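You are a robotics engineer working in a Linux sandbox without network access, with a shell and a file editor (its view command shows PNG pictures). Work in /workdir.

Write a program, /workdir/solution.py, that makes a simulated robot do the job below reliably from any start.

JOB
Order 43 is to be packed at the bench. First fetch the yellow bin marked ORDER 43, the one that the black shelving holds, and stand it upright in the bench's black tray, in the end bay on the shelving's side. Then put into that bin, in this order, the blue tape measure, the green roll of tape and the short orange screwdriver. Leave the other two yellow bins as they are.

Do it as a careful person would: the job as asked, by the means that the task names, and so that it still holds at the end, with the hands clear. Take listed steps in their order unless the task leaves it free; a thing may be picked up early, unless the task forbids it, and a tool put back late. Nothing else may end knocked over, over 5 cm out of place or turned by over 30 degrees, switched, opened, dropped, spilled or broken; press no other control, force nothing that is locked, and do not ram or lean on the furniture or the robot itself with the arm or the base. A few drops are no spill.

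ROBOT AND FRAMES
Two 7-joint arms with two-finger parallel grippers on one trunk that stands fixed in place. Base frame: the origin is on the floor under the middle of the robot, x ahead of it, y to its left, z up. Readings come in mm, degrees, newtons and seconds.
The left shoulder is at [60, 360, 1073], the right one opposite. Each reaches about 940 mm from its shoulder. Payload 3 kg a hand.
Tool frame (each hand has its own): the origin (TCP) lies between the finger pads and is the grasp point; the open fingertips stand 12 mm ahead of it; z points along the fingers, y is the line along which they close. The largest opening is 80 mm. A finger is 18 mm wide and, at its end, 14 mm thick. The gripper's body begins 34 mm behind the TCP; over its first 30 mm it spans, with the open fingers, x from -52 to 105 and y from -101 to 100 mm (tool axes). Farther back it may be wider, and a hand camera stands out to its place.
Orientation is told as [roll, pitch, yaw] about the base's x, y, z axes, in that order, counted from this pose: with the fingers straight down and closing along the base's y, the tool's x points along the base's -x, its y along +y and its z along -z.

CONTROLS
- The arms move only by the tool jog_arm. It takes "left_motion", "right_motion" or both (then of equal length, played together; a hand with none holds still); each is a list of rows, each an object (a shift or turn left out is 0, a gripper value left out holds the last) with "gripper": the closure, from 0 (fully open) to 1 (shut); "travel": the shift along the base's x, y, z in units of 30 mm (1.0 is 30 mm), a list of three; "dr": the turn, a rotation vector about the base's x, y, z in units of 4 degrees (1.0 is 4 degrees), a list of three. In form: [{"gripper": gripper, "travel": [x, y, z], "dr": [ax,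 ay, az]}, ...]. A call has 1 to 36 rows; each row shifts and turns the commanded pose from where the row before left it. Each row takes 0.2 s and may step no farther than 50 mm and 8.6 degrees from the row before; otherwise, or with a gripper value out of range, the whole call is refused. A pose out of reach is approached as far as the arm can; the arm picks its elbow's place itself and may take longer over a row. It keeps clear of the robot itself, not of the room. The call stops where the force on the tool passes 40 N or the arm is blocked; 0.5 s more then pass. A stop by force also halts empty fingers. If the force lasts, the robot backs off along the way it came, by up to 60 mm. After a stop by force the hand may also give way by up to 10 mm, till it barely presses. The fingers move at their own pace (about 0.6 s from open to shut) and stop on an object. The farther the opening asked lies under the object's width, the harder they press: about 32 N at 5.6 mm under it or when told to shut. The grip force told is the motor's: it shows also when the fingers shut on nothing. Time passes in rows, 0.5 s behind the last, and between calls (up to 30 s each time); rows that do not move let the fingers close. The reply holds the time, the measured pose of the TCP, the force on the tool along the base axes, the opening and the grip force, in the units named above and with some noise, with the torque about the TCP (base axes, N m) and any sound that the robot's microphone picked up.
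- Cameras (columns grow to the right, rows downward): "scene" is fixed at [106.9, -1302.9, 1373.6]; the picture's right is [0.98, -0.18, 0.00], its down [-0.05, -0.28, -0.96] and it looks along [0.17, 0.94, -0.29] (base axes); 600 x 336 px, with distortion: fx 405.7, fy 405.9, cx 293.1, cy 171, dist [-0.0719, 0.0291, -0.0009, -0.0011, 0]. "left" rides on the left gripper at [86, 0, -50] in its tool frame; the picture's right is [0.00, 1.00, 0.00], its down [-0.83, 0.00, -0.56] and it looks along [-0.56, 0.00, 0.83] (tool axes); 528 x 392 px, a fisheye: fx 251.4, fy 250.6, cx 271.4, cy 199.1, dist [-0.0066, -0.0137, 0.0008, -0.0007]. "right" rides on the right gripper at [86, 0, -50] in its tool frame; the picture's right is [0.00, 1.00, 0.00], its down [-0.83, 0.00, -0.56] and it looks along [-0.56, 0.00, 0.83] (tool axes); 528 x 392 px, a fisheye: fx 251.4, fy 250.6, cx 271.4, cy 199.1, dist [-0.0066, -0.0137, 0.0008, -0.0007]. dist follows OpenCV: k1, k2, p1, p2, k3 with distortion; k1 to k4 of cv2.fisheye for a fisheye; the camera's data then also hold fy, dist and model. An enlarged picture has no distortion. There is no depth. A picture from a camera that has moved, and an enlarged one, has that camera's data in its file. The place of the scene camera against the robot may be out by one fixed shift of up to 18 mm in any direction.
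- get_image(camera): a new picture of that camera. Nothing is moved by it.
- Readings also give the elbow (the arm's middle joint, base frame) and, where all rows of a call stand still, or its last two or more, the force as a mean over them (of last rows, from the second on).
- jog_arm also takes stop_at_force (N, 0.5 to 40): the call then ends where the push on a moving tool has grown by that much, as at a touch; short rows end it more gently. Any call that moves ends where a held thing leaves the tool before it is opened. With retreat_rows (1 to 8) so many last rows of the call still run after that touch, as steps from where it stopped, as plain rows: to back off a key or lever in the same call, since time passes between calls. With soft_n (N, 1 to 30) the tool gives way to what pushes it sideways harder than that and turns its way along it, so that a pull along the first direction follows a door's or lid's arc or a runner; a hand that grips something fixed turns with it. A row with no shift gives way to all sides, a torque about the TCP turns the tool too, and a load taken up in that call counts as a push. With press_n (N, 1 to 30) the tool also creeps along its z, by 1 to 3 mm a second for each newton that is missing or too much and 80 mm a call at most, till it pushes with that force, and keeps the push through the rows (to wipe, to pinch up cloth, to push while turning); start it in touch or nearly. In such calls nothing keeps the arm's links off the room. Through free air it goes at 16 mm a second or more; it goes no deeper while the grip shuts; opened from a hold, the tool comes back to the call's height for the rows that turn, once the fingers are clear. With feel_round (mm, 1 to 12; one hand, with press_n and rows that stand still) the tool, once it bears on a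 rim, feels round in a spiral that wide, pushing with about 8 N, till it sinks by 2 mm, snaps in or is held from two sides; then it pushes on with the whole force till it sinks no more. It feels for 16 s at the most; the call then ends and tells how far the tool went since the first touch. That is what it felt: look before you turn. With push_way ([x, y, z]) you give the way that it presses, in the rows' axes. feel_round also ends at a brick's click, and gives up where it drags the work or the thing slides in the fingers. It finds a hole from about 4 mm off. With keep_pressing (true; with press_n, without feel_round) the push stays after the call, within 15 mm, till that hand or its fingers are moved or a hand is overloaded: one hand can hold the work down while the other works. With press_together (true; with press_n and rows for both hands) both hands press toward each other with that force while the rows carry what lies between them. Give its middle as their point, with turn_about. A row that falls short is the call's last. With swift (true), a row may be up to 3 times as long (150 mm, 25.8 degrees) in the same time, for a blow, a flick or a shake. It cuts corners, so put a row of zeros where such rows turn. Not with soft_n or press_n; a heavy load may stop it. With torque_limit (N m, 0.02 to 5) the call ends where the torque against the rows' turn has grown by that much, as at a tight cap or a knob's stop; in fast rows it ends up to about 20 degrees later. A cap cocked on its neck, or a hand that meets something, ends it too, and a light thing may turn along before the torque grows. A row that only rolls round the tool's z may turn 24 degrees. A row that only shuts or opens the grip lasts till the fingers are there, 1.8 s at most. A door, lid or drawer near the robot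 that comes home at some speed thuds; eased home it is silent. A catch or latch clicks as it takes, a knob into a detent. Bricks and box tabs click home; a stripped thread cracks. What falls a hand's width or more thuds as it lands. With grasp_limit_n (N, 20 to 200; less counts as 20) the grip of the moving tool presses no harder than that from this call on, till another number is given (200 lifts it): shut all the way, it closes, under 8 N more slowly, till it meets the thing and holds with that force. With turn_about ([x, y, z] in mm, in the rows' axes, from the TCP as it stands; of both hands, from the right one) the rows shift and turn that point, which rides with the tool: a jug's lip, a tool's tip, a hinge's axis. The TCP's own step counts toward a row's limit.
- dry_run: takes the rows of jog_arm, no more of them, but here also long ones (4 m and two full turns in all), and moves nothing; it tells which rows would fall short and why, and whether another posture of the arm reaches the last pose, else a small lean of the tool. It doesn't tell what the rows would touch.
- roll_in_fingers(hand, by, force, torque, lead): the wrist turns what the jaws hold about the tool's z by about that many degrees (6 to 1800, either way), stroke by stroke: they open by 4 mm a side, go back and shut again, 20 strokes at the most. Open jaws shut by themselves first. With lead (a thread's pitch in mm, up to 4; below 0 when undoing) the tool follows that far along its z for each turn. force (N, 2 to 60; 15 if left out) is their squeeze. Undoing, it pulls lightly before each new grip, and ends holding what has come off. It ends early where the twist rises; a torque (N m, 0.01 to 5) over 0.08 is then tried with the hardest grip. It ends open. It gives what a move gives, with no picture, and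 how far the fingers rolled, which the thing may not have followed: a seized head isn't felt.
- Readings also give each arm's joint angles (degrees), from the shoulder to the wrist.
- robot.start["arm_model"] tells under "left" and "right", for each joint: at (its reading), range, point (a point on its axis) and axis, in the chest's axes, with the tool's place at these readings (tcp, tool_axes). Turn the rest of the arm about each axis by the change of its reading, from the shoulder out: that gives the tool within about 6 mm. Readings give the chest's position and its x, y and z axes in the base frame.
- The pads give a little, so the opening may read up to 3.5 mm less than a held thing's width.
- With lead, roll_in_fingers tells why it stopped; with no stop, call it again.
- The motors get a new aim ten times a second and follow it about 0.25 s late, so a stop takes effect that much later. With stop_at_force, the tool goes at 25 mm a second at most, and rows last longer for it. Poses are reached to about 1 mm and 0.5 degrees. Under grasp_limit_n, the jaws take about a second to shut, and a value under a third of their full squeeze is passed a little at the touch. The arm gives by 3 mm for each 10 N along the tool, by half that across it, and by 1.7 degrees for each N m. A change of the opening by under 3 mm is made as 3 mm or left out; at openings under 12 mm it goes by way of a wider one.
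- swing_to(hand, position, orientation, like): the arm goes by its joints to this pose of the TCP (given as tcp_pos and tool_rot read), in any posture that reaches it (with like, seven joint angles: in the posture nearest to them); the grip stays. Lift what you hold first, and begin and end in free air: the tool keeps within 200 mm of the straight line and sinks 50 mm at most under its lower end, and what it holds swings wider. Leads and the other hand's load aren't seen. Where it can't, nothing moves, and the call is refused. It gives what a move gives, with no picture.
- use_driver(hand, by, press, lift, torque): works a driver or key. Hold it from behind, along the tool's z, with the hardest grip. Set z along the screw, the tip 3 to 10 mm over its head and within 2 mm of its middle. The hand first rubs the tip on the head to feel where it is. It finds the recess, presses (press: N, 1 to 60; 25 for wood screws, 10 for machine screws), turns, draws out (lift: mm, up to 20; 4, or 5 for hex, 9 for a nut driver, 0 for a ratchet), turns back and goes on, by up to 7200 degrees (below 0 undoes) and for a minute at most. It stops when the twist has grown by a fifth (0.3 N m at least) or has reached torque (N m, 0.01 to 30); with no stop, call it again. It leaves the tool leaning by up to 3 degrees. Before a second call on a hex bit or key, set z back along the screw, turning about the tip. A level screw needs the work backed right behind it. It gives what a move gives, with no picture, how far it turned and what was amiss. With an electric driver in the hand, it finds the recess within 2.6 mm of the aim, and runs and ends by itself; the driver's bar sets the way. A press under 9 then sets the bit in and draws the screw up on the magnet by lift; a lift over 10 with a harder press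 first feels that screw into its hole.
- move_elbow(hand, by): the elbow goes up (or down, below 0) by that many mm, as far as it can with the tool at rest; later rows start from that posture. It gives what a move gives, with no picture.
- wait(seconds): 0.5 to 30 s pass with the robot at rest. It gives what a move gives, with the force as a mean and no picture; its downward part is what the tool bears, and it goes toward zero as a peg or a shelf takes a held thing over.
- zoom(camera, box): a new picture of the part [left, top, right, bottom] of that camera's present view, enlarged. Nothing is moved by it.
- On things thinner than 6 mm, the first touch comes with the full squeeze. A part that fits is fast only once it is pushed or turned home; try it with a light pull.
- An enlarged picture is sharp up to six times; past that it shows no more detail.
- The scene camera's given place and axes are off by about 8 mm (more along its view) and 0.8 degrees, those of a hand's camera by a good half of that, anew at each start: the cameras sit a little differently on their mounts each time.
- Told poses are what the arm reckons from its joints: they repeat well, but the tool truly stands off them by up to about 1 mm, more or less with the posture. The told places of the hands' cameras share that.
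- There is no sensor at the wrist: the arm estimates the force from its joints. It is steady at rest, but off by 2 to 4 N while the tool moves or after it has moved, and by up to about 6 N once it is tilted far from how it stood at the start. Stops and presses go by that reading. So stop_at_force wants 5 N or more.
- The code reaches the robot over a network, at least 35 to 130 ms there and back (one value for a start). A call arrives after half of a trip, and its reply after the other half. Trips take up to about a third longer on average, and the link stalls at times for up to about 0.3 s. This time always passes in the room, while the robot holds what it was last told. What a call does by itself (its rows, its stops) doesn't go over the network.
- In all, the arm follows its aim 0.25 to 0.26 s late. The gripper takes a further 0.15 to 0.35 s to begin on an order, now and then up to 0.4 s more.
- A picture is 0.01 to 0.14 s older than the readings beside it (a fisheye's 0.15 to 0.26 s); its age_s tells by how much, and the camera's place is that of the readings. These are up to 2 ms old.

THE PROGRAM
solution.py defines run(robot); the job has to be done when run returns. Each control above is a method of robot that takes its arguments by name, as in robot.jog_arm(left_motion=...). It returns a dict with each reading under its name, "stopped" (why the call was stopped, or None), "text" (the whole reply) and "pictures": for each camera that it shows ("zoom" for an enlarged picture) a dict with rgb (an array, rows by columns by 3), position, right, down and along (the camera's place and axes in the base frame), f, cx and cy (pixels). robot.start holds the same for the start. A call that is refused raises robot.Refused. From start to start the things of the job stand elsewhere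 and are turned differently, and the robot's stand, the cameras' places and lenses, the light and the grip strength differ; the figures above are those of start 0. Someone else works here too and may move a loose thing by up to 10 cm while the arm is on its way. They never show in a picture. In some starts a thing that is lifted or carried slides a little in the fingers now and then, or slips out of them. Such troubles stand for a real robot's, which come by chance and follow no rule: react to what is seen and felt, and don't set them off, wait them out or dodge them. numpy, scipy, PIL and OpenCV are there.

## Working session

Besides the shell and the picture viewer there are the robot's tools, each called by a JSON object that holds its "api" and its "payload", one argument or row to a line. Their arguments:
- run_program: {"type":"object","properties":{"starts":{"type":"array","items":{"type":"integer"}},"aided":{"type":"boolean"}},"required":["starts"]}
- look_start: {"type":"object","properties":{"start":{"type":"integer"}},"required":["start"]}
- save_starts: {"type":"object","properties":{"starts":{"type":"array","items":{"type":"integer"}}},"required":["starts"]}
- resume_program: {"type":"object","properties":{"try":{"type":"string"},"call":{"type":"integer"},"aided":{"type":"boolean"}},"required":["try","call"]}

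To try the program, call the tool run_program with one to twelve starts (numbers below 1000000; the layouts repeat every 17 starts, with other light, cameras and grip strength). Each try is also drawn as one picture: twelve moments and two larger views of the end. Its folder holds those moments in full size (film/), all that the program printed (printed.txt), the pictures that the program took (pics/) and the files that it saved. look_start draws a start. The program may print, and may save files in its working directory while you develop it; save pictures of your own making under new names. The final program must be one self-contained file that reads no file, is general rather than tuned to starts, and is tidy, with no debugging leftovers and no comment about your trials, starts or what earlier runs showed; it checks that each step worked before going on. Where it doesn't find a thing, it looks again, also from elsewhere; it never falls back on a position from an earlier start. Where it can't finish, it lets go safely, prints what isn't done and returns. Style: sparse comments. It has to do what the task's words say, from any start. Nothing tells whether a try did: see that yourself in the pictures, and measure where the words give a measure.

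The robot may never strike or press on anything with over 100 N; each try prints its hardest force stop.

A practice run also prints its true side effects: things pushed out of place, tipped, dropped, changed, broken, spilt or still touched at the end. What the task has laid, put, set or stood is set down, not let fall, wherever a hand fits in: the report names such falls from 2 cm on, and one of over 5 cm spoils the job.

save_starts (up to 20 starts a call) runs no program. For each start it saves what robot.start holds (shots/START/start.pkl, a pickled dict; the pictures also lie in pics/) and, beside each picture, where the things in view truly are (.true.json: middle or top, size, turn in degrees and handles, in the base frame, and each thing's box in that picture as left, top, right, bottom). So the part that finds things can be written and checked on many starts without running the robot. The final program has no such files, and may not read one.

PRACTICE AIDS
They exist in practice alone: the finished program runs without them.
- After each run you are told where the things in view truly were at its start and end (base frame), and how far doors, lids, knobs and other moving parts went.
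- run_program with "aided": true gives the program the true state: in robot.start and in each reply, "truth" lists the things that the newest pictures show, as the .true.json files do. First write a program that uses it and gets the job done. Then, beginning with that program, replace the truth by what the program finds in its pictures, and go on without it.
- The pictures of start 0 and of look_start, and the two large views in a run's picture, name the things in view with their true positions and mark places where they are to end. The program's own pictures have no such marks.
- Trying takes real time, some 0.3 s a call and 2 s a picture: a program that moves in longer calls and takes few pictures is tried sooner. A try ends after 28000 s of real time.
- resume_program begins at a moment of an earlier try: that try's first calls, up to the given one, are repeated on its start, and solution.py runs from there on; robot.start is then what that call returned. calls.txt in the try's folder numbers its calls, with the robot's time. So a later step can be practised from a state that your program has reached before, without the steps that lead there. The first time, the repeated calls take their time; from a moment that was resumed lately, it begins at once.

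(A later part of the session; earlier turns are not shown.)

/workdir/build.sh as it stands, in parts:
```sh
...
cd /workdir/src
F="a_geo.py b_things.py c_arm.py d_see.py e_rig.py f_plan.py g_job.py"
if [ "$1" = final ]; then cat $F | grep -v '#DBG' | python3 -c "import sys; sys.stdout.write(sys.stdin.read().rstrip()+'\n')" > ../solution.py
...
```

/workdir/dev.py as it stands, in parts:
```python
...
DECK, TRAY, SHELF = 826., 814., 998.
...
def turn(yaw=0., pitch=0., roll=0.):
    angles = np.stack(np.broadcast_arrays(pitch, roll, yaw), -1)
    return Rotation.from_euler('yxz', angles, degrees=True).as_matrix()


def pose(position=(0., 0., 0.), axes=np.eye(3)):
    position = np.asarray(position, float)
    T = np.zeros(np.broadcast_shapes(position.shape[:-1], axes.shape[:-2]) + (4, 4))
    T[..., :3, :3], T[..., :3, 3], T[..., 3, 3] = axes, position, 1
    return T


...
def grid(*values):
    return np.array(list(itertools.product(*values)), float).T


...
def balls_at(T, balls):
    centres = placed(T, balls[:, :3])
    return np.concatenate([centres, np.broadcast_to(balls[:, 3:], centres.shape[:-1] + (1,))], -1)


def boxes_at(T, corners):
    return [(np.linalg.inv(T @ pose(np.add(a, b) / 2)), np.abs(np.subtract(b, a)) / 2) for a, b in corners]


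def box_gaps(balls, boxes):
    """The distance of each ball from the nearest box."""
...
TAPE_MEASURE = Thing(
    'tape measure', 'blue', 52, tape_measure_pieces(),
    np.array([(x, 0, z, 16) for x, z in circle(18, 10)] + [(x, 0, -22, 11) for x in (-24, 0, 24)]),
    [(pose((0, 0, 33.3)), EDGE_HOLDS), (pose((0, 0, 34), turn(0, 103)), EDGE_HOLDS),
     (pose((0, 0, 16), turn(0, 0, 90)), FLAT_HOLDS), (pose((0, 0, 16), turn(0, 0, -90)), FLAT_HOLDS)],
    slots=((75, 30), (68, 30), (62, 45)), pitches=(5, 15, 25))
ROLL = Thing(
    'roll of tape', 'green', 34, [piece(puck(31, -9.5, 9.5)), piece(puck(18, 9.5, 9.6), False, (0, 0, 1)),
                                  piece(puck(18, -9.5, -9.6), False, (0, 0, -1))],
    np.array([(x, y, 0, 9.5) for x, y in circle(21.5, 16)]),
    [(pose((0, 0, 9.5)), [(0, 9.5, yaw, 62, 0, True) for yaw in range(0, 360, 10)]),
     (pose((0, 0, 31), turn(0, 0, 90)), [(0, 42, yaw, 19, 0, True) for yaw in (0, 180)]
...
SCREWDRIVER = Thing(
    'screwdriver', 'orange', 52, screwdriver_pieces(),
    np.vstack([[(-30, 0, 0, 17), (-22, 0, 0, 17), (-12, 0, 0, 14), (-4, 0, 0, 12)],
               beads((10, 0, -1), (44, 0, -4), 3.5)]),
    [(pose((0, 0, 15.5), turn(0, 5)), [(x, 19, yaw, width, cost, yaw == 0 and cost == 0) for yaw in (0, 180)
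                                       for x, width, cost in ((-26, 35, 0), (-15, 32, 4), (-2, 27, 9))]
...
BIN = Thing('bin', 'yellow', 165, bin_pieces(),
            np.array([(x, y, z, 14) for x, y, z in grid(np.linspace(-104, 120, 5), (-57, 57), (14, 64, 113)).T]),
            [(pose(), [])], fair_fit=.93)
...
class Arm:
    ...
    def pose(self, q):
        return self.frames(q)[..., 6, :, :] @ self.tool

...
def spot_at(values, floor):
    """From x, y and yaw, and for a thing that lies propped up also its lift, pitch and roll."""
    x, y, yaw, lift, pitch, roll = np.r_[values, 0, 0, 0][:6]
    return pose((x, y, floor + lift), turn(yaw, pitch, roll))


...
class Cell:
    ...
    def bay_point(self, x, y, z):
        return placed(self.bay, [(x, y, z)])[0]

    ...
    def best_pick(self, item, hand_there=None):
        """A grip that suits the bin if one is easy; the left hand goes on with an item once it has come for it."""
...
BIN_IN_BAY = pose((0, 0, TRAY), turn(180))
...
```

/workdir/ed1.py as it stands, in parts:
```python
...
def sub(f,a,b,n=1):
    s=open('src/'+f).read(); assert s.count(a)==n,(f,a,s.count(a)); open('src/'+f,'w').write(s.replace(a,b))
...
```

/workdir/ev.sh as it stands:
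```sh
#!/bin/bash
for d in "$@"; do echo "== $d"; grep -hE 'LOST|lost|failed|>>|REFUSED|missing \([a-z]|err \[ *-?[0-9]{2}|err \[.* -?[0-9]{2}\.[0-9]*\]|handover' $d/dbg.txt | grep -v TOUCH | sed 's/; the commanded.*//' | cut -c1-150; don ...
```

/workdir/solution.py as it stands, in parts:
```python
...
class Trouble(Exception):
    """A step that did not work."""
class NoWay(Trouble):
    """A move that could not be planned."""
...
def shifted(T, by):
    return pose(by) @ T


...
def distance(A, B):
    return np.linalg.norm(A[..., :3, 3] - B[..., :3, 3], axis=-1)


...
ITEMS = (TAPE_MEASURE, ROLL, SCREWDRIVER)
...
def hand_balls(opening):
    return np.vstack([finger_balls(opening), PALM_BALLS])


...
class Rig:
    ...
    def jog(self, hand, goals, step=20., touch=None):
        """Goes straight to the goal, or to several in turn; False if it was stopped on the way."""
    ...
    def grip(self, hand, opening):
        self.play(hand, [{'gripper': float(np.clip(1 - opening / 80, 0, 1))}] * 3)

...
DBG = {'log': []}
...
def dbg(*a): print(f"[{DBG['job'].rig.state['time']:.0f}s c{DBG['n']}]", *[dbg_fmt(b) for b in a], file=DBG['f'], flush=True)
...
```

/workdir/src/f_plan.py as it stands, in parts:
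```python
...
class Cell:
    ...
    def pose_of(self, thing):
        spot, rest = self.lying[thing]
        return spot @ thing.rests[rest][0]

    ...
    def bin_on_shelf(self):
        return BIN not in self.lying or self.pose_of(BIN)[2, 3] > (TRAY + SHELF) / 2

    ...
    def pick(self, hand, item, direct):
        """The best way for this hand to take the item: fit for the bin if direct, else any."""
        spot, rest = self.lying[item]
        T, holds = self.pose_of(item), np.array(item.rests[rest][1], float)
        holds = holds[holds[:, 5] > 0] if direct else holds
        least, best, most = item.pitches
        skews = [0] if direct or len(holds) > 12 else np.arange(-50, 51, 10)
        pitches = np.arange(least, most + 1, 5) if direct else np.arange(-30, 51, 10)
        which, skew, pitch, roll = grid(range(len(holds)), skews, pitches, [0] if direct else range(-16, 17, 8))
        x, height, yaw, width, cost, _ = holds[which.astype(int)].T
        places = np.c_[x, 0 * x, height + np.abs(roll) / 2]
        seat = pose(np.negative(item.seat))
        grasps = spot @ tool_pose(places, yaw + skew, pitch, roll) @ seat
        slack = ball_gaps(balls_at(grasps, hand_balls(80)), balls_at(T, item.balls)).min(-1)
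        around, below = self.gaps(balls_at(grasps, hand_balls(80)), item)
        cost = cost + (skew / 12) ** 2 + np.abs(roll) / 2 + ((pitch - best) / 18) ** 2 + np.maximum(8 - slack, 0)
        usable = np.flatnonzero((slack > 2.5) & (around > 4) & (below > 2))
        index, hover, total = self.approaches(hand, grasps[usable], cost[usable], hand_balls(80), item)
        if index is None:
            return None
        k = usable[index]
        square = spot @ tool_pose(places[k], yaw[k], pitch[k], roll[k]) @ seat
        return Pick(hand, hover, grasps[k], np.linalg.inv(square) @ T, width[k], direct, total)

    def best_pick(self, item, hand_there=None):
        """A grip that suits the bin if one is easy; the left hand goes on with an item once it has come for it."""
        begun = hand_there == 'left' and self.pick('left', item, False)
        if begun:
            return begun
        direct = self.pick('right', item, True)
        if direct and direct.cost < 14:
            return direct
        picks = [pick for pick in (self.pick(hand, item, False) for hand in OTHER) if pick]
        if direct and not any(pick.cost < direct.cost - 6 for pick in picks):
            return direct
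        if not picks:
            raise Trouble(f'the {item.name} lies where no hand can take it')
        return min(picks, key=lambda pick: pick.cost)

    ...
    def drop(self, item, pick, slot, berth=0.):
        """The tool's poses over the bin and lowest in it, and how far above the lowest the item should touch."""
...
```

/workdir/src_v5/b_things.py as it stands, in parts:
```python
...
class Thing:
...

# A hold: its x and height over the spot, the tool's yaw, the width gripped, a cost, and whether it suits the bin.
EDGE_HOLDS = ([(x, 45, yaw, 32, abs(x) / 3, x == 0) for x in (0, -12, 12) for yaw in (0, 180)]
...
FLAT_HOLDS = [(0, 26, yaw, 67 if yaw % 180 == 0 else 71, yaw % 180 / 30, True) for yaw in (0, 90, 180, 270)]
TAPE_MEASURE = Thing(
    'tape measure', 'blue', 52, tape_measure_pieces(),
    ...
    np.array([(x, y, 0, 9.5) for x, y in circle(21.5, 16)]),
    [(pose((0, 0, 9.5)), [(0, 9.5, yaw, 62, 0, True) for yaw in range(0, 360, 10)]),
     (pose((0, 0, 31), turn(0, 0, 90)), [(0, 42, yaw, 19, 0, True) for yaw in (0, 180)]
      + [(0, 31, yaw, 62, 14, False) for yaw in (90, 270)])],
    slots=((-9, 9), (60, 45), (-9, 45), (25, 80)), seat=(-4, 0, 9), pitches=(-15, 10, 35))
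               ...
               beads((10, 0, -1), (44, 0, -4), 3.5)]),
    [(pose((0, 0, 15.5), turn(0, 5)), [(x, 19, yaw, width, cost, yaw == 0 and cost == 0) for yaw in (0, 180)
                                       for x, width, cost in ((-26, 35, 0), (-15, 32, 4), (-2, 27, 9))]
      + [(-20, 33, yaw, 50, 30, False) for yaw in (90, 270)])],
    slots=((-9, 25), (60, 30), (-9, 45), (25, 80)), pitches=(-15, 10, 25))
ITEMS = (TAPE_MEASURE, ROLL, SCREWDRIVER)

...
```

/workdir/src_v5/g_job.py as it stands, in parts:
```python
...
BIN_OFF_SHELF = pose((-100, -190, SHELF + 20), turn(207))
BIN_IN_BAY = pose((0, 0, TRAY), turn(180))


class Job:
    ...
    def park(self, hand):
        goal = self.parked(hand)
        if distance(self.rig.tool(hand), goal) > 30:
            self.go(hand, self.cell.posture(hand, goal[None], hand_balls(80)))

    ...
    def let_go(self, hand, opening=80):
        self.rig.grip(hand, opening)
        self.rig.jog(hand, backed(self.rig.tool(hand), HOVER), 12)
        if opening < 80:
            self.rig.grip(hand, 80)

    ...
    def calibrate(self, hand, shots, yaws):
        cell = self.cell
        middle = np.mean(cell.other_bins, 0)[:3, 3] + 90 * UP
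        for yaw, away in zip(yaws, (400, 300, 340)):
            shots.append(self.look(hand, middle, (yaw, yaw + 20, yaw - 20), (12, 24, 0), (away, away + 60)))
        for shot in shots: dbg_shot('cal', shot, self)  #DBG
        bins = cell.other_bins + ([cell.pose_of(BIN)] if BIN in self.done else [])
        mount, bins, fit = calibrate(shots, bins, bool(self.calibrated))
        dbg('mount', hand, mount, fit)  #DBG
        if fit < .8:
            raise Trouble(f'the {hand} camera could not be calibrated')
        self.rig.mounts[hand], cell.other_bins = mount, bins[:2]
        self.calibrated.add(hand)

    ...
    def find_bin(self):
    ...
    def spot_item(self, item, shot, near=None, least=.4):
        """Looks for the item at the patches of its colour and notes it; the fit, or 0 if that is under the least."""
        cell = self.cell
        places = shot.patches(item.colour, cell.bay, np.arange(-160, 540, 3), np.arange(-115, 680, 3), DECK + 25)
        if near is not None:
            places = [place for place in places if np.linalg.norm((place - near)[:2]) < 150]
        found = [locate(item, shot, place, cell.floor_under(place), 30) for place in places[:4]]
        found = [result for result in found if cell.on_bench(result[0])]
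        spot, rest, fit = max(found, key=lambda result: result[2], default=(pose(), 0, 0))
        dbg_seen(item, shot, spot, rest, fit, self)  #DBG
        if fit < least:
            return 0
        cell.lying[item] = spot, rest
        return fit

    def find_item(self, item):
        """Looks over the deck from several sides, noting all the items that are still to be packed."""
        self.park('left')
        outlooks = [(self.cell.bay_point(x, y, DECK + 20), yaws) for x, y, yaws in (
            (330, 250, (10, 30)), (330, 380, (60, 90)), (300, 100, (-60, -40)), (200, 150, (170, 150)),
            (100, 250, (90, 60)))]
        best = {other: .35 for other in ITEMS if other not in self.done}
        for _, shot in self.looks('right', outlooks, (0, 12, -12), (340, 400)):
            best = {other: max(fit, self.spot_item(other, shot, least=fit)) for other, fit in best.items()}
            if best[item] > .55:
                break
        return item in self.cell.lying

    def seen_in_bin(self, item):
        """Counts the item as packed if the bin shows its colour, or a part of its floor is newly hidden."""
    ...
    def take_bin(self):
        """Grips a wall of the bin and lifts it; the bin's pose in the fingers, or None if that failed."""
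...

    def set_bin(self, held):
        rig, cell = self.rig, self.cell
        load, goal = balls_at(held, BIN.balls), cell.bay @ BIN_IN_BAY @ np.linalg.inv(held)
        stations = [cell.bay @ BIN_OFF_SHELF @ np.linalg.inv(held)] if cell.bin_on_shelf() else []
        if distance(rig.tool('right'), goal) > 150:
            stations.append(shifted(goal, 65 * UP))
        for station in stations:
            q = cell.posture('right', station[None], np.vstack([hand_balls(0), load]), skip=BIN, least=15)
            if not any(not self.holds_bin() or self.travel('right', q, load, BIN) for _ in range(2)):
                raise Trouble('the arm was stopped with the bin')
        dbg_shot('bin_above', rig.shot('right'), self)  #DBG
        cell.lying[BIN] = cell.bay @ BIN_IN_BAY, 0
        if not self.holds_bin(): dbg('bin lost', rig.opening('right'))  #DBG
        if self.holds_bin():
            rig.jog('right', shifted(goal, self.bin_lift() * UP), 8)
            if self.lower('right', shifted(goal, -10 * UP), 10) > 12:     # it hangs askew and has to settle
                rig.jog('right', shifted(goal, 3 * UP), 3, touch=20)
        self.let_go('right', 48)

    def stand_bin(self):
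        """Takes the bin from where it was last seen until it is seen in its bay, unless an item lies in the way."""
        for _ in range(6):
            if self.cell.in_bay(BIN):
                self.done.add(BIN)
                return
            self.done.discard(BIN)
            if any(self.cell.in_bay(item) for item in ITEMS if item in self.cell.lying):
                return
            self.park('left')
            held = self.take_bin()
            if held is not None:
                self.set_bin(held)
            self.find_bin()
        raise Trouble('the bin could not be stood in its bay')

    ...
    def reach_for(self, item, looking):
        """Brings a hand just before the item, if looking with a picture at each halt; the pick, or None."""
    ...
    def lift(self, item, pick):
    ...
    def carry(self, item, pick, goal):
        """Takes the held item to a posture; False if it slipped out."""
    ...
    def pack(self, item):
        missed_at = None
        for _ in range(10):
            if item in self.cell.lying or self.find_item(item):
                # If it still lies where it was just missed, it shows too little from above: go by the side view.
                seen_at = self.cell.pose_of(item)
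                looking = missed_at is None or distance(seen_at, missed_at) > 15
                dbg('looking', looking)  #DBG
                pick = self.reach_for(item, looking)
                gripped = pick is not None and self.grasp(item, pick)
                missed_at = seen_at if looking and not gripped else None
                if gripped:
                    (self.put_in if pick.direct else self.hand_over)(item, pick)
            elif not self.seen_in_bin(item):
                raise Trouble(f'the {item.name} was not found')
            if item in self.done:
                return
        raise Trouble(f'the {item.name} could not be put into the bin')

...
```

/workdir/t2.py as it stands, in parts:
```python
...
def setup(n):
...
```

```bash
cd /workdir; ./ev.sh runs/052_* | grep -v 'handover\|left the tool'; grep -v 'roll of\|screwdriver\|looking' runs/052_start305/dbg.txt | sed -n 12,62p | cut -c1-165
```

```text
== runs/052_start304
[251s c142] grasp failed 80.00
[310s c176] LOST [796.6  22.3 903.7]
[408s c231] LOST [ 637.3 -253.9 1012.7]
== runs/052_start305
[92s c55] seen tape measure [0. 0. 0.] 0.0 rest 0 fit 0 err [-687.  150.] -103.0 tilt 0
[196s c112] LOST [ 614.1 -215.8 1024.4]
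== runs/052_start306
== runs/052_start307
== runs/052_start308
== runs/052_start309
[88s c53] seen screwdriver [887.1 166.2 826. ] 41.8 rest 0 fit 0.77 err [23.1 21.2] 176.8 tilt 0
[115s c68] LOST [ 683.4 -201.1  942.7]
[122s c73] seen screwdriver [886.8 165.7 826. ] 41.5 rest 0 fit 0.80 err [22.8 20.7] 176.5 tilt 0
[142s c84] LOST [ 738.4 -190.1  885.6]
[150s c90] seen screwdriver [887.7 165.3 826. ] 40.2 rest 0 fit 0.80 err [23.7 20.3] 175.2 tilt 0
[225s c136] LOST [ 758.9 -177.4  896.9]
[231s c141] seen screwdriver [886.2 166.2 826. ] 43.4 rest 0 fit 0.81 err [22.2 21.2] 178.4 tilt 0
== runs/052_start310
== runs/052_start311
== runs/052_start312
== runs/052_start313
== runs/052_start314
[109s c65] LOST [768.6 -98.  916.2]
[126s c76] seen roll of tape [0. 0. 0.] 0.0 rest 0 fit 0 err [-667.  -98.] -0.0 tilt 0
[140s c83] seen tape measure [770.  -81.2 826. ] -62.2 rest 0 fit 0.47 err [ 9.  11.8] -40.2 tilt 0
[330s c190] LOST [768.3 -25.  889.2]
== runs/052_start315
[67s c40] lowered right above goal [ 0.6 -0.7  9.7] expected 10
[80s c48] seen bin [ 483.7 -255.6  814. ] -179.9 rest 0 fit 0.98 err [0.7 0.4] 0.1 tilt 0
[87s c52] seen tape measure [ 692.7 -147.3  826. ] 116.7 rest 0 fit 0.49 err [5.7 2.7] 13.7 tilt 0
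[92s c55] seen tape measure [0. 0. 0.] 0.0 rest 0 fit 0 err [-687.  150.] -103.0 tilt 0
[99s c59] seen tape measure [ 688.5 -149.3  826. ] 103.7 rest 0 fit 0.69 err [1.5 0.7] 0.7 tilt 0
[99s c59] pick tape measure left False cost 11.57 [ 688.5 -149.3  871. ] [73.7 20.   0. ] [31.2 52.   3.2 58.5 18.4 64.7 99.6]
[123s c73] mount left [-6.1 -0.2 -9.8 -0.1  0.4 -0. ] 0.98
[128s c77] seen tape measure [ 687.6 -148.3  826. ] 102.8 rest 0 fit 0.76 err [0.6 1.7] -0.2 tilt 0
[128s c77] pick tape measure left False cost 9.03 [ 687.6 -148.3  871. ] [72.8 20.  -0. ] [31.1 52.1  3.3 58.4 18.3 65.1 98.7]
[132s c80] seen tape measure [ 687.7 -148.6  826. ] 102.2 rest 0 fit 0.76 err [0.7 1.4] -0.8 tilt 0
[132s c80] pick tape measure left False cost 9.26 [ 687.7 -148.6  871. ] [72.2 20.   0. ] [31.  52.5  3.4 57.7 18.2 65.6 98.3]
[140s c83] grip 31.90 34.10
[140s c83] handover [ 753.3 -106.3  871. ] [162.2  20.    0. ]
[154s c91] >> jog_arm stopped in row 17 (left hand): TOUCH; 
[158s c91] lowered left above goal [ 0.4 -0.7  3.7] expected 4
[162s c93] pick tape measure right True cost 2.57 [ 753.3 -106.3  871. ] [-17.8  10.    0. ] [15.8 52.3  3.9 53.5  2.8 82.4 35.6]
[177s c102] seen tape measure [ 753.  -107.9  826. ] 161.6 rest 0 fit 0.80 err [0.  0.1] -0.4 tilt 1
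[177s c102] pick tape measure right True cost 0.19 [ 753.  -107.9  871. ] [-18.4  10.    0. ] [15.6 51.9  3.9 54.2  2.9 82.  36.1]
[180s c105] seen tape measure [ 753.3 -107.8  826. ] 161.8 rest 0 fit 0.84 err [0.3 0.2] -0.2 tilt 1
[180s c105] pick tape measure right True cost 0.58 [ 753.3 -107.8  871. ] [-18.2  10.    0. ] [15.6 52.1  3.9 53.9  2.8 82.1 35.8]
[188s c108] grip 32.00 34.30
[190s c109] gate [275.   90.  924.8] [ 17.9  42.   -0.4  77.6 -10.4  63.8 -67.6]
[194s c112] >> jog_arm heard: thud | stopped in row 8 (right hand): the held thing left the tool; the commanded pose is now the measured one
[196s c112] above [ 16.2   8.5   1.  114.4 -10.9  60.7 -67.6]
[196s c112] LOST [ 614.1 -215.8 1024.4]
[201s c116] seen bin [ 448.1 -257.7  814. ] -174.3 rest 0 fit 0.99 err [ 0.1 -0.7] -0.3 tilt 0
[201s c116] in bin tape measure 0 0.00
[205s c119] seen bin [ 448.6 -257.5  814. ] -174.3 rest 0 fit 0.98 err [ 0.6 -0.5] -0.3 tilt 0
[205s c119] in bin tape measure 0 0.00
[210s c123] seen tape measure [ 604.5 -219.2  814. ] -91.8 rest 2 fit 0.73 err [1.5 0.8] -2.8 tilt 90
[220s c129] seen bin [ 448.6 -256.2  814. ] -174.5 rest 0 fit 0.98 err [0.6 0.8] -0.5 tilt 0
[227s c133] seen tape measure [ 605.  -219.2  814. ] -89.9 rest 2 fit 0.69 err [2.  0.8] -0.9 tilt 90
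[239s c139] seen bin [ 448.8 -256.4  814. ] -174.4 rest 0 fit 0.98 err [0.8 0.6] -0.4 tilt 0
[245s c143] seen tape measure [ 604.8 -219.4  814. ] -90.4 rest 2 fit 0.72 err [1.8 0.6] -1.4 tilt 90
[255s c146] cpu 28.28
```

```bash
cd /workdir; export OMP_NUM_THREADS=1 OPENBLAS_NUM_THREADS=1; cat > t31.py <<'EOF'
from t2 import *
import dev, collections
def cases(N,seed=1):
    rng=np.random.default_rng(seed); out=[]
    while len(out)<N:
        it=[TAPE_MEASURE,TAPE_MEASURE,ROLL,SCREWDRIVER][len(out)%4]; rest=int(rng.integers(len(it.rests)))
        x,y,yaw=rng.uniform(110,155),rng.uniform(-50,110),rng.uniform(-180,180)
        b=balls_at(spot_at((x,y,yaw),TRAY)@it.rests[rest][0],it.balls)
        if box_gaps(b,boxes_at(pose(),[((168,-200,700),(300,500,826)),((-14,108,814),(82,240,900))])).min()<0: continue
        back=(b[:,0]-b[:,3])[np.abs(b[:,1])-b[:,3]<64]; dx=min(0,back.min()-118) if len(back) else 0
        if dx<(-45 if it is TAPE_MEASURE else -4): continue
        out.append((it,rest,x,y,yaw,dx))
    return out
if __name__=='__main__':
  jobs={n:setup(n) for n in (2,0)}; R=collections.defaultdict(list)
  for k,(it,rest,x,y,yaw,dx) in enumerate(cases(int(sys.argv[1]))):
    cell=jobs[[2,0][k//4%2]].cell
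    for name in sys.argv[2:]:
        cell.lying={it:(spot_at((*cell.bay_point(x,y,0)[:2],yaw),TRAY),rest)}
        if name!='gone': cell.lying[BIN]=cell.bay@pose((dx if name=='as is' else -52,0,0))@BIN_IN_BAY,0
        try: cell.best_pick(it); ok=1
        except Trouble: ok=0
        R[it.name+str(rest if it is not TAPE_MEASURE else rest//2),name].append(ok)
  for k in sorted(R): print(k,sum(R[k]),'/',len(R[k]))
EOF
time python3 t31.py 80 'as is' slid gone
```

```text
('roll of tape0', 'as is') 0 / 1
('roll of tape0', 'gone') 0 / 1
('roll of tape0', 'slid') 0 / 1
('roll of tape1', 'as is') 7 / 19
('roll of tape1', 'gone') 19 / 19
('roll of tape1', 'slid') 19 / 19
('screwdriver0', 'as is') 4 / 20
('screwdriver0', 'gone') 20 / 20
('screwdriver0', 'slid') 19 / 20
('tape measure0', 'as is') 14 / 19
('tape measure0', 'gone') 19 / 19
('tape measure0', 'slid') 18 / 19
('tape measure1', 'as is') 1 / 21
('tape measure1', 'gone') 21 / 21
('tape measure1', 'slid') 12 / 21
real	1m2.575s
user	1m0.310s
sys	0m2.112s
```

```bash
cd /workdir; export OMP_NUM_THREADS=1 OPENBLAS_NUM_THREADS=1; cat > ed17.py <<'EOF'
from ed1 import sub
s=open('src/b_things.py').read()
a=s.index('# A hold: its x'); b=s.index('ITEMS = (')
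s=s[:a]+'''def holds(yaws, height, width, cost=0, direct=True, x=0, slides=(0,)):
    """Rows of: place over the spot, the tool's yaw, the width gripped, a cost, and whether the grip suits the bin."""
    return [(*(turn(yaw)[:, 0] * slide + (x, 0, height)), yaw, width, cost + abs(slide) / 3, direct and slide == 0)
            for yaw in yaws for slide in slides]


EDGE_HOLDS = holds((0, 180), 45, 32, slides=(0, -12, 12)) + holds((90, 270), 36, 70, 14, False)
FLAT_HOLDS = holds((0, 180), 26, 67, slides=(0, -14, 14)) + holds((90, 270), 26, 71, 3, slides=(0, -14, 14))
'''+s[s.index('TAPE_MEASURE = Thing('):]
open('src/b_things.py','w').write(s)
sub('b_things.py','''    [(pose((0, 0, 9.5)), [(0, 9.5, yaw, 62, 0, True) for yaw in range(0, 360, 10)]),
     (pose((0, 0, 31), turn(0, 0, 90)), [(0, 42, yaw, 19, 0, True) for yaw in (0, 180)]
      + [(0, 31, yaw, 62, 14, False) for yaw in (90, 270)])],''','''    [(pose((0, 0, 9.5)), holds(range(0, 360, 10), 9.5, 62)),
     (pose((0, 0, 31), turn(0, 0, 90)), holds((0, 180), 42, 19) + holds((90, 270), 31, 62, 14, False))],''')
sub('b_things.py','''    [(pose((0, 0, 15.5), turn(0, 5)), [(x, 19, yaw, width, cost, yaw == 0 and cost == 0) for yaw in (0, 180)
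                                       for x, width, cost in ((-26, 35, 0), (-15, 32, 4), (-2, 27, 9))]
      + [(-20, 33, yaw, 50, 30, False) for yaw in (90, 270)])],''','''    [(pose((0, 0, 15.5), turn(0, 5)),
      holds([0], 19, 35, x=-26) + holds([180], 19, 35, 0, False, -26) + holds((0, 180), 19, 32, 4, False, -15)
      + holds((0, 180), 19, 27, 9, False, -2) + holds((90, 270), 33, 50, 30, False, -20))],''')
sub('f_plan.py','''        T, holds = self.pose_of(item), np.array(item.rests[rest][1], float)
        holds = holds[holds[:, 5] > 0] if direct else holds
''','''        T, table = self.pose_of(item), np.array(item.rests[rest][1], float)
        table = table[table[:, -1] > 0] if direct else table
''')
sub('f_plan.py','len(holds) > 12','len(table) > 12')
sub('f_plan.py','grid(range(len(holds)),','grid(range(len(table)),')
sub('f_plan.py','''        x, height, yaw, width, cost, _ = holds[which.astype(int)].T
        places = np.c_[x, 0 * x, height + np.abs(roll) / 2]''','''        x, y, height, yaw, width, cost, _ = table[which.astype(int)].T
        places = np.c_[x, y, height + np.abs(roll) / 2]''')
EOF
python3 ed17.py; ./build.sh light; sed -i 's/else -52/else -48/' t31.py; time python3 t31.py 80 'as is' slid
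```

```text
('roll of tape0', 'as is') 0 / 1
('roll of tape0', 'slid') 0 / 1
('roll of tape1', 'as is') 7 / 19
('roll of tape1', 'slid') 19 / 19
('screwdriver0', 'as is') 4 / 20
('screwdriver0', 'slid') 19 / 20
('tape measure0', 'as is') 14 / 19
('tape measure0', 'slid') 18 / 19
('tape measure1', 'as is') 14 / 21
('tape measure1', 'slid') 20 / 21
real	0m54.452s
user	0m52.483s
sys	0m1.912s
```

```bash
cd /workdir; export OMP_NUM_THREADS=1 OPENBLAS_NUM_THREADS=1; cat > ed18.py <<'EOF'
from ed1 import sub
sub('f_plan.py',"raise Trouble(f'the {item.name} lies where no hand can take it')","raise NoWay(f'the {item.name} lies where no hand can take it')")
g='g_job.py'
sub(g,"BIN_IN_BAY = pose((0, 0, TRAY), turn(180))\n","BIN_IN_BAY = pose((0, 0, TRAY), turn(180))\nBIN_DRAWN_IN = shifted(BIN_IN_BAY, (-48, 0, 0))\n")
sub(g,"([cell.pose_of(BIN)] if BIN in self.done else [])","([] if cell.bin_on_shelf() else [cell.pose_of(BIN)])")
sub(g,"def set_bin(self, held):","def set_bin(self, held, place):")
sub(g,"balls_at(held, BIN.balls), cell.bay @ BIN_IN_BAY @ np.linalg.inv(held)","balls_at(held, BIN.balls), cell.bay @ place @ np.linalg.inv(held)")
sub(g,"cell.lying[BIN] = cell.bay @ BIN_IN_BAY, 0","cell.lying[BIN] = cell.bay @ place, 0")
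sub(g,'''    def stand_bin(self):
''','''    def move_bin(self, place):
        self.park('left')
        held = self.take_bin()
        if held is not None:
            self.set_bin(held, place)
        self.find_bin()

    def stand_bin(self):
''')
sub(g,'''            self.park('left')
            held = self.take_bin()
            if held is not None:
                self.set_bin(held)
            self.find_bin()
        raise Trouble('the bin could not be stood in its bay')
''','''            self.move_bin(BIN_IN_BAY)
        raise Trouble('the bin could not be stood in its bay')

    def make_room(self, item):
        """Draws the bin away from an item that lies right behind it; False if that is no help."""
        cell = self.cell
        behind = distance(cell.pose_of(item), cell.bay @ pose((140, 0, TRAY))) < 130
        if not behind or distance(cell.pose_of(BIN), cell.bay @ BIN_DRAWN_IN) < 8:
            return False
        dbg('MAKE ROOM')  #DBG
        self.done.discard(BIN)
        self.move_bin(BIN_DRAWN_IN)
        del cell.lying[item]
        return True
''')
sub(g,'''                cell.lying[item] = spot, rest
            self.let_go(hand)
''','''                cell.lying[item] = spot, rest
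            self.let_go(hand)
        if item in cell.lying:
            self.stand_bin()
''')
sub(g,'''                pick = self.reach_for(item, looking)
''','''                try:
                    pick = self.reach_for(item, looking)
                except NoWay:
                    if self.make_room(item):
                        continue
                    raise
''')
EOF
python3 ed18.py; cat > behind_tail.py <<'EOF'

_put = Job.put_in
def _put_in(self, item, pick):
    rng = np.random.default_rng(int(self.rig.robot.start['pictures']['right']['rgb'].sum()))
    if item is not ITEMS[[0, 0, 1, 2][rng.integers(4)]] or DBG.get('dropped') is self: return _put(self, item, pick)
    above = self.cell.drop(item, pick, item.slots[0][0])[0]
    if not self.lift(item, pick): return
    gate, rise = self.cell.gate(above, np.vstack([hand_balls(pick.width), balls_at(pick.held, item.balls)]))
    if not self.carry(item, pick, gate): return
    at = shifted(rise, (rng.uniform(-75, -50), rng.uniform(-60, -5), 0))
    self.rig.jog('right', [rise, at], 30); self.rig.grip('right', 80); DBG['dropped'] = self; dbg('LOST on purpose', item.name, at[:3, 3] - self.cell.bay[:3, 3])
    self.seen_in_bin(item)
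Job.put_in = _put_in
EOF
./build.sh light; cat behind_tail.py >> solution.py; python3 t21.py 0 1 2 3 4 5 6 7 8 9 10 11 12 13 14 15 16 | grep -c TROUBLE
```

```text
0
```

{"api": "run_program", "payload": {
  "starts": [316,317,318,319,320,321,322,323,324,325],
  "aided": true
}}

```text
start 316: the program ran to its end; ended at 386 s after 215 calls; force stops 0; side effects: none; picture: runs/053_start316/film.png
truly, at the start (base frame, mm): parts bin middle [120.0, -833.0, 1061.0], turned -179.0 degrees; right tray bay top [433.0, -306.0, 814.0], turned -90.0 degrees; tape measure middle [698.0, -236.0, 859.0], turned -84.0 degrees; yellow bin top [120.0, -819.0, 1002.0], turned -179.0 degrees; insulating tape middle [665.0, 45.0, 835.0], turned 119.0 degrees; stubby screwdriver middle [887.0, -19.0, 842.0], turned 58.0 degrees
truly, at the end (base frame, mm): parts bin middle [430.0, -304.0, 877.0], turned 90.0 degrees; right tray bay top [433.0, -306.0, 814.0], turned -90.0 degrees; tape measure middle [356.0, -316.0, 852.0], turned -94.0 degrees; yellow bin top [444.0, -304.0, 818.0], turned 90.0 degrees; insulating tape middle [438.0, -331.0, 827.0], turned 75.0 degrees; stubby screwdriver middle [442.0, -317.0, 847.0], turned 81.0 degrees; tare key middle [273.0, 550.0, 869.0], slid to -0.0 (shut 0.0, open 2.0)
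truly, parts that move: tare key slides from 0 (shut) to 2 (open) mm: -0 at the start, -0 to -0 on the way, -0 at the end; clamp lever turns from 0 (shut) to 75 (open) degrees: 0 at the start, 0 to 0 on the way, 0 at the end; tablet holder slides from 0 (shut) to 60 (open) mm: -0 at the start, -0 to -0 on the way, -0 at the end
Order 43 is packed.

start 317: the program ran to its end; ended at 506 s after 288 calls; force stops 0; side effects: none; picture: runs/053_start317/film.png
truly, at the start (base frame, mm): parts bin middle [120.0, -833.0, 1061.0], turned -179.0 degrees; right tray bay top [433.0, -306.0, 814.0], turned -90.0 degrees; tape measure middle [728.0, -198.0, 859.0], turned -177.0 degrees; yellow bin top [120.0, -819.0, 1002.0], turned -179.0 degrees; insulating tape middle [692.0, 29.0, 835.0], turned 5.0 degrees; stubby screwdriver middle [861.0, 45.0, 842.0], turned 141.0 degrees
truly, at the end (base frame, mm): parts bin middle [432.0, -306.0, 877.0], turned 90.0 degrees; right tray bay top [433.0, -306.0, 814.0], turned -90.0 degrees; tape measure middle [358.0, -324.0, 851.0], turned -89.0 degrees; yellow bin top [446.0, -306.0, 818.0], turned 90.0 degrees; insulating tape middle [441.0, -330.0, 827.0], turned -43.0 degrees; stubby screwdriver middle [441.0, -319.0, 842.0], turned 91.0 degrees
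truly, parts that move: tare key slides from 0 (shut) to 2 (open) mm: -0 at the start, -0 to -0 on the way, -0 at the end; clamp lever turns from 0 (shut) to 75 (open) degrees: 0 at the start, 0 to 0 on the way, 0 at the end; tablet holder slides from 0 (shut) to 60 (open) mm: -0 at the start, -0 to -0 on the way, -0 at the end
Order 43 is packed.

start 318: the program ran to its end; ended at 490 s after 262 calls; force stops 0; side effects: none; picture: runs/053_start318/film.png
truly, at the start (base frame, mm): parts bin middle [120.0, -833.0, 1061.0], turned -179.0 degrees; right tray bay top [433.0, -306.0, 814.0], turned -90.0 degrees; tape measure middle [856.0, -219.0, 859.0], turned 92.0 degrees; yellow bin top [120.0, -819.0, 1002.0], turned -179.0 degrees; insulating tape middle [867.0, 23.0, 835.0], turned -178.0 degrees; stubby screwdriver middle [697.0, -58.0, 842.0], turned 60.0 degrees
truly, at the end (base frame, mm): parts bin middle [432.0, -305.0, 877.0], turned 90.0 degrees; right tray bay top [433.0, -306.0, 814.0], turned -90.0 degrees; tape measure middle [358.0, -328.0, 851.0], turned 90.0 degrees; yellow bin top [445.0, -305.0, 818.0], turned 90.0 degrees; insulating tape middle [441.0, -330.0, 827.0], turned 70.0 degrees; stubby screwdriver middle [439.0, -316.0, 849.0], turned 92.0 degrees; tare key middle [272.0, 550.0, 869.0], slid to -0.0 (shut 0.0, open 2.0)
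truly, parts that move: tare key slides from 0 (shut) to 2 (open) mm: -0 at the start, -0 to -0 on the way, -0 at the end; clamp lever turns from 0 (shut) to 75 (open) degrees: 0 at the start, 0 to 0 on the way, 0 at the end; tablet holder slides from 0 (shut) to 60 (open) mm: -0 at the start, -0 to -0 on the way, -0 at the end
Order 43 is packed.

start 319: the program ran to its end; ended at 549 s after 297 calls; force stops 0; side effects: none; picture: runs/053_start319/film.png
truly, at the start (base frame, mm): parts bin middle [120.0, -783.0, 1061.0], turned -179.0 degrees; right tray bay top [433.0, -256.0, 814.0], turned -90.0 degrees; tape measure middle [709.0, -161.0, 859.0], turned 28.0 degrees; insulating tape middle [839.0, 179.0, 835.0], turned 116.0 degrees; stubby screwdriver middle [898.0, 23.0, 842.0], turned 156.0 degrees
truly, at the end (base frame, mm): parts bin middle [433.0, -258.0, 877.0], turned 91.0 degrees; right tray bay top [433.0, -256.0, 814.0], turned -90.0 degrees; tape measure middle [358.0, -280.0, 851.0], turned 90.0 degrees; yellow bin top [446.0, -258.0, 818.0], turned 91.0 degrees; insulating tape middle [441.0, -285.0, 827.0], turned -2.0 degrees; stubby screwdriver middle [440.0, -268.0, 854.0], turned 91.0 degrees
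truly, parts that move: clamp lever turns from 0 (shut) to 75 (open) degrees: 0 at the start, 0 to 0 on the way, 0 at the end; tablet holder slides from 0 (shut) to 60 (open) mm: -0 at the start, -0 to -0 on the way, -0 at the end; remote power key slides from 0 (shut) to 2 (open) mm: -0 at the start, -0 to -0 on the way, -0 at the end
Order 43 is packed.

start 320: the program ran to its end; ended at 578 s after 303 calls; force stops 0; side effects: none; picture: runs/053_start320/film.png
truly, at the start (base frame, mm): parts bin middle [120.0, -833.0, 1061.0], turned -179.0 degrees; right tray bay top [433.0, -306.0, 814.0], turned -90.0 degrees; tape measure middle [755.0, -7.0, 859.0], turned 28.0 degrees; yellow bin top [120.0, -819.0, 1002.0], turned -179.0 degrees; insulating tape middle [868.0, -71.0, 835.0], turned -98.0 degrees; stubby screwdriver middle [747.0, -80.0, 842.0], turned -6.0 degrees
truly, at the end (base frame, mm): parts bin middle [431.0, -307.0, 877.0], turned 91.0 degrees; right tray bay top [433.0, -306.0, 814.0], turned -90.0 degrees; tape measure middle [355.0, -330.0, 851.0], turned 91.0 degrees; yellow bin top [445.0, -307.0, 818.0], turned 91.0 degrees; insulating tape middle [438.0, -334.0, 827.0], turned 172.0 degrees; stubby screwdriver middle [438.0, -319.0, 852.0], turned 95.0 degrees; tare key middle [273.0, 550.0, 869.0], slid to -0.0 (shut 0.0, open 2.0)
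truly, parts that move: tare key slides from 0 (shut) to 2 (open) mm: -0 at the start, -0 to -0 on the way, -0 at the end; clamp lever turns from 0 (shut) to 75 (open) degrees: 0 at the start, 0 to 0 on the way, 0 at the end; tablet holder slides from 0 (shut) to 60 (open) mm: -0 at the start, -0 to -0 on the way, -0 at the end
Order 43 is packed.

start 321: the program ran to its end; ended at 736 s after 415 calls; force stops 0; side effects: none; picture: runs/053_start321/film.png
truly, at the start (base frame, mm): parts bin middle [120.0, -833.0, 1061.0], turned -179.0 degrees; right tray bay top [433.0, -306.0, 814.0], turned -90.0 degrees; tape measure middle [631.0, -190.0, 861.0], turned -148.0 degrees; yellow bin top [120.0, -819.0, 1002.0], turned -179.0 degrees; insulating tape middle [677.0, -27.0, 835.0], turned -33.0 degrees; stubby screwdriver middle [863.0, -83.0, 842.0], turned 120.0 degrees
truly, at the end (base frame, mm): parts bin middle [385.0, -306.0, 877.0], turned 90.0 degrees; right tray bay top [433.0, -306.0, 814.0], turned -90.0 degrees; tape measure middle [308.0, -314.0, 851.0], turned -89.0 degrees; yellow bin top [399.0, -306.0, 818.0], turned 90.0 degrees; insulating tape middle [394.0, -333.0, 827.0], turned -98.0 degrees; stubby screwdriver middle [583.0, -273.0, 830.0], turned 75.0 degrees; tare key middle [272.0, 550.0, 869.0], slid to -0.0 (shut 0.0, open 2.0)
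truly, parts that move: tare key slides from 0 (shut) to 2 (open) mm: -0 at the start, -0 to -0 on the way, -0 at the end; clamp lever turns from 0 (shut) to 75 (open) degrees: 0 at the start, 0 to 0 on the way, 0 at the end; tablet holder slides from 0 (shut) to 60 (open) mm: -0 at the start, -0 to -0 on the way, -0 at the end
Trouble: the screwdriver could not be put into the bin.
NoWay: the screwdriver lies where no hand can take it.
NoWay: the screwdriver lies where no hand can take it.
Not in place: bin, screwdriver.

start 322: the program ran to its end; ended at 481 s after 280 calls; force stops 0; side effects: none; picture: runs/053_start322/film.png
truly, at the start (base frame, mm): parts bin middle [170.0, -783.0, 1061.0], turned -179.0 degrees; right tray bay top [483.0, -256.0, 814.0], turned -90.0 degrees; tape measure middle [687.0, -150.0, 859.0], turned 103.0 degrees; yellow bin top [170.0, -769.0, 1002.0], turned -179.0 degrees; insulating tape middle [882.0, 179.0, 835.0], turned 3.0 degrees; stubby screwdriver middle [681.0, -3.0, 842.0], turned 98.0 degrees
truly, at the end (base frame, mm): parts bin middle [481.0, -257.0, 877.0], turned 90.0 degrees; right tray bay top [483.0, -256.0, 814.0], turned -90.0 degrees; tape measure middle [405.0, -276.0, 851.0], turned 90.0 degrees; yellow bin top [495.0, -257.0, 818.0], turned 90.0 degrees; insulating tape middle [489.0, -281.0, 827.0], turned -122.0 degrees; stubby screwdriver middle [489.0, -267.0, 850.0], turned 91.0 degrees
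truly, parts that move: clamp lever turns from 0 (shut) to 75 (open) degrees: 0 at the start, 0 to 0 on the way, 0 at the end; tablet holder slides from 0 (shut) to 60 (open) mm: -0 at the start, -0 to -0 on the way, -0 at the end
Order 43 is packed.

start 323: the program ran to its end; ended at 514 s after 291 calls; force stops 0; side effects: none; picture: runs/053_start323/film.png
truly, at the start (base frame, mm): parts bin middle [170.0, -783.0, 1061.0], turned -179.0 degrees; right tray bay top [483.0, -256.0, 814.0], turned -90.0 degrees; tape measure middle [889.0, -117.0, 859.0], turned 85.0 degrees; yellow bin top [170.0, -769.0, 1002.0], turned -179.0 degrees; insulating tape middle [837.0, 17.0, 835.0], turned -8.0 degrees; stubby screwdriver middle [721.0, 172.0, 842.0], turned -127.0 degrees
truly, at the end (base frame, mm): parts bin middle [484.0, -257.0, 877.0], turned 90.0 degrees; right tray bay top [483.0, -256.0, 814.0], turned -90.0 degrees; tape measure middle [410.0, -277.0, 851.0], turned -89.0 degrees; yellow bin top [497.0, -257.0, 818.0], turned 90.0 degrees; insulating tape middle [493.0, -282.0, 827.0], turned -122.0 degrees; stubby screwdriver middle [495.0, -267.0, 848.0], turned 84.0 degrees
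truly, parts that move: clamp lever turns from 0 (shut) to 75 (open) degrees: 0 at the start, 0 to 0 on the way, 0 at the end; tablet holder slides from 0 (shut) to 60 (open) mm: -0 at the start, -0 to -0 on the way, -0 at the end
Order 43 is packed.

start 324: the program ran to its end; ended at 483 s after 267 calls; force stops 0; side effects: none; picture: runs/053_start324/film.png
truly, at the start (base frame, mm): parts bin middle [170.0, -783.0, 1061.0], turned -179.0 degrees; right tray bay top [483.0, -256.0, 814.0], turned -90.0 degrees; tape measure middle [906.0, -148.0, 859.0], turned 177.0 degrees; insulating tape middle [816.0, -205.0, 835.0], turned 103.0 degrees; stubby screwdriver middle [730.0, -87.0, 842.0], turned -109.0 degrees
truly, at the end (base frame, mm): parts bin middle [479.0, -255.0, 877.0], turned 90.0 degrees; right tray bay top [483.0, -256.0, 814.0], turned -90.0 degrees; tape measure middle [418.0, -272.0, 834.0], turned 173.0 degrees; yellow bin top [492.0, -255.0, 818.0], turned 90.0 degrees; insulating tape middle [409.0, -276.0, 859.0], turned -134.0 degrees; stubby screwdriver middle [486.0, -265.0, 834.0], turned 91.0 degrees
truly, parts that move: clamp lever turns from 0 (shut) to 75 (open) degrees: 0 at the start, 0 to 0 on the way, 0 at the end; tablet holder slides from 0 (shut) to 60 (open) mm: -0 at the start, -0 to -0 on the way, -0 at the end
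Order 43 is packed.

start 325: the program ran to its end; ended at 620 s after 330 calls; force stops 0; side effects: none; picture: runs/053_start325/film.png
truly, at the start (base frame, mm): parts bin middle [120.0, -833.0, 1061.0], turned -179.0 degrees; right tray bay top [433.0, -306.0, 814.0], turned -90.0 degrees; tape measure middle [771.0, -76.0, 859.0], turned -138.0 degrees; yellow bin top [120.0, -819.0, 1002.0], turned -179.0 degrees; insulating tape middle [832.0, 111.0, 835.0], turned -86.0 degrees; stubby screwdriver middle [637.0, 53.0, 842.0], turned -7.0 degrees
truly, at the end (base frame, mm): parts bin middle [434.0, -307.0, 877.0], turned 90.0 degrees; right tray bay top [433.0, -306.0, 814.0], turned -90.0 degrees; tape measure middle [361.0, -327.0, 851.0], turned -90.0 degrees; yellow bin top [447.0, -307.0, 818.0], turned 90.0 degrees; insulating tape middle [445.0, -334.0, 827.0], turned -76.0 degrees; stubby screwdriver middle [444.0, -318.0, 853.0], turned 91.0 degrees
truly, parts that move: tare key slides from 0 (shut) to 2 (open) mm: -0 at the start, -0 to -0 on the way, -0 at the end; clamp lever turns from 0 (shut) to 75 (open) degrees: 0 at the start, 0 to 0 on the way, 0 at the end; tablet holder slides from 0 (shut) to 60 (open) mm: -0 at the start, -0 to -0 on the way, -0 at the end
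Order 43 is packed.
```

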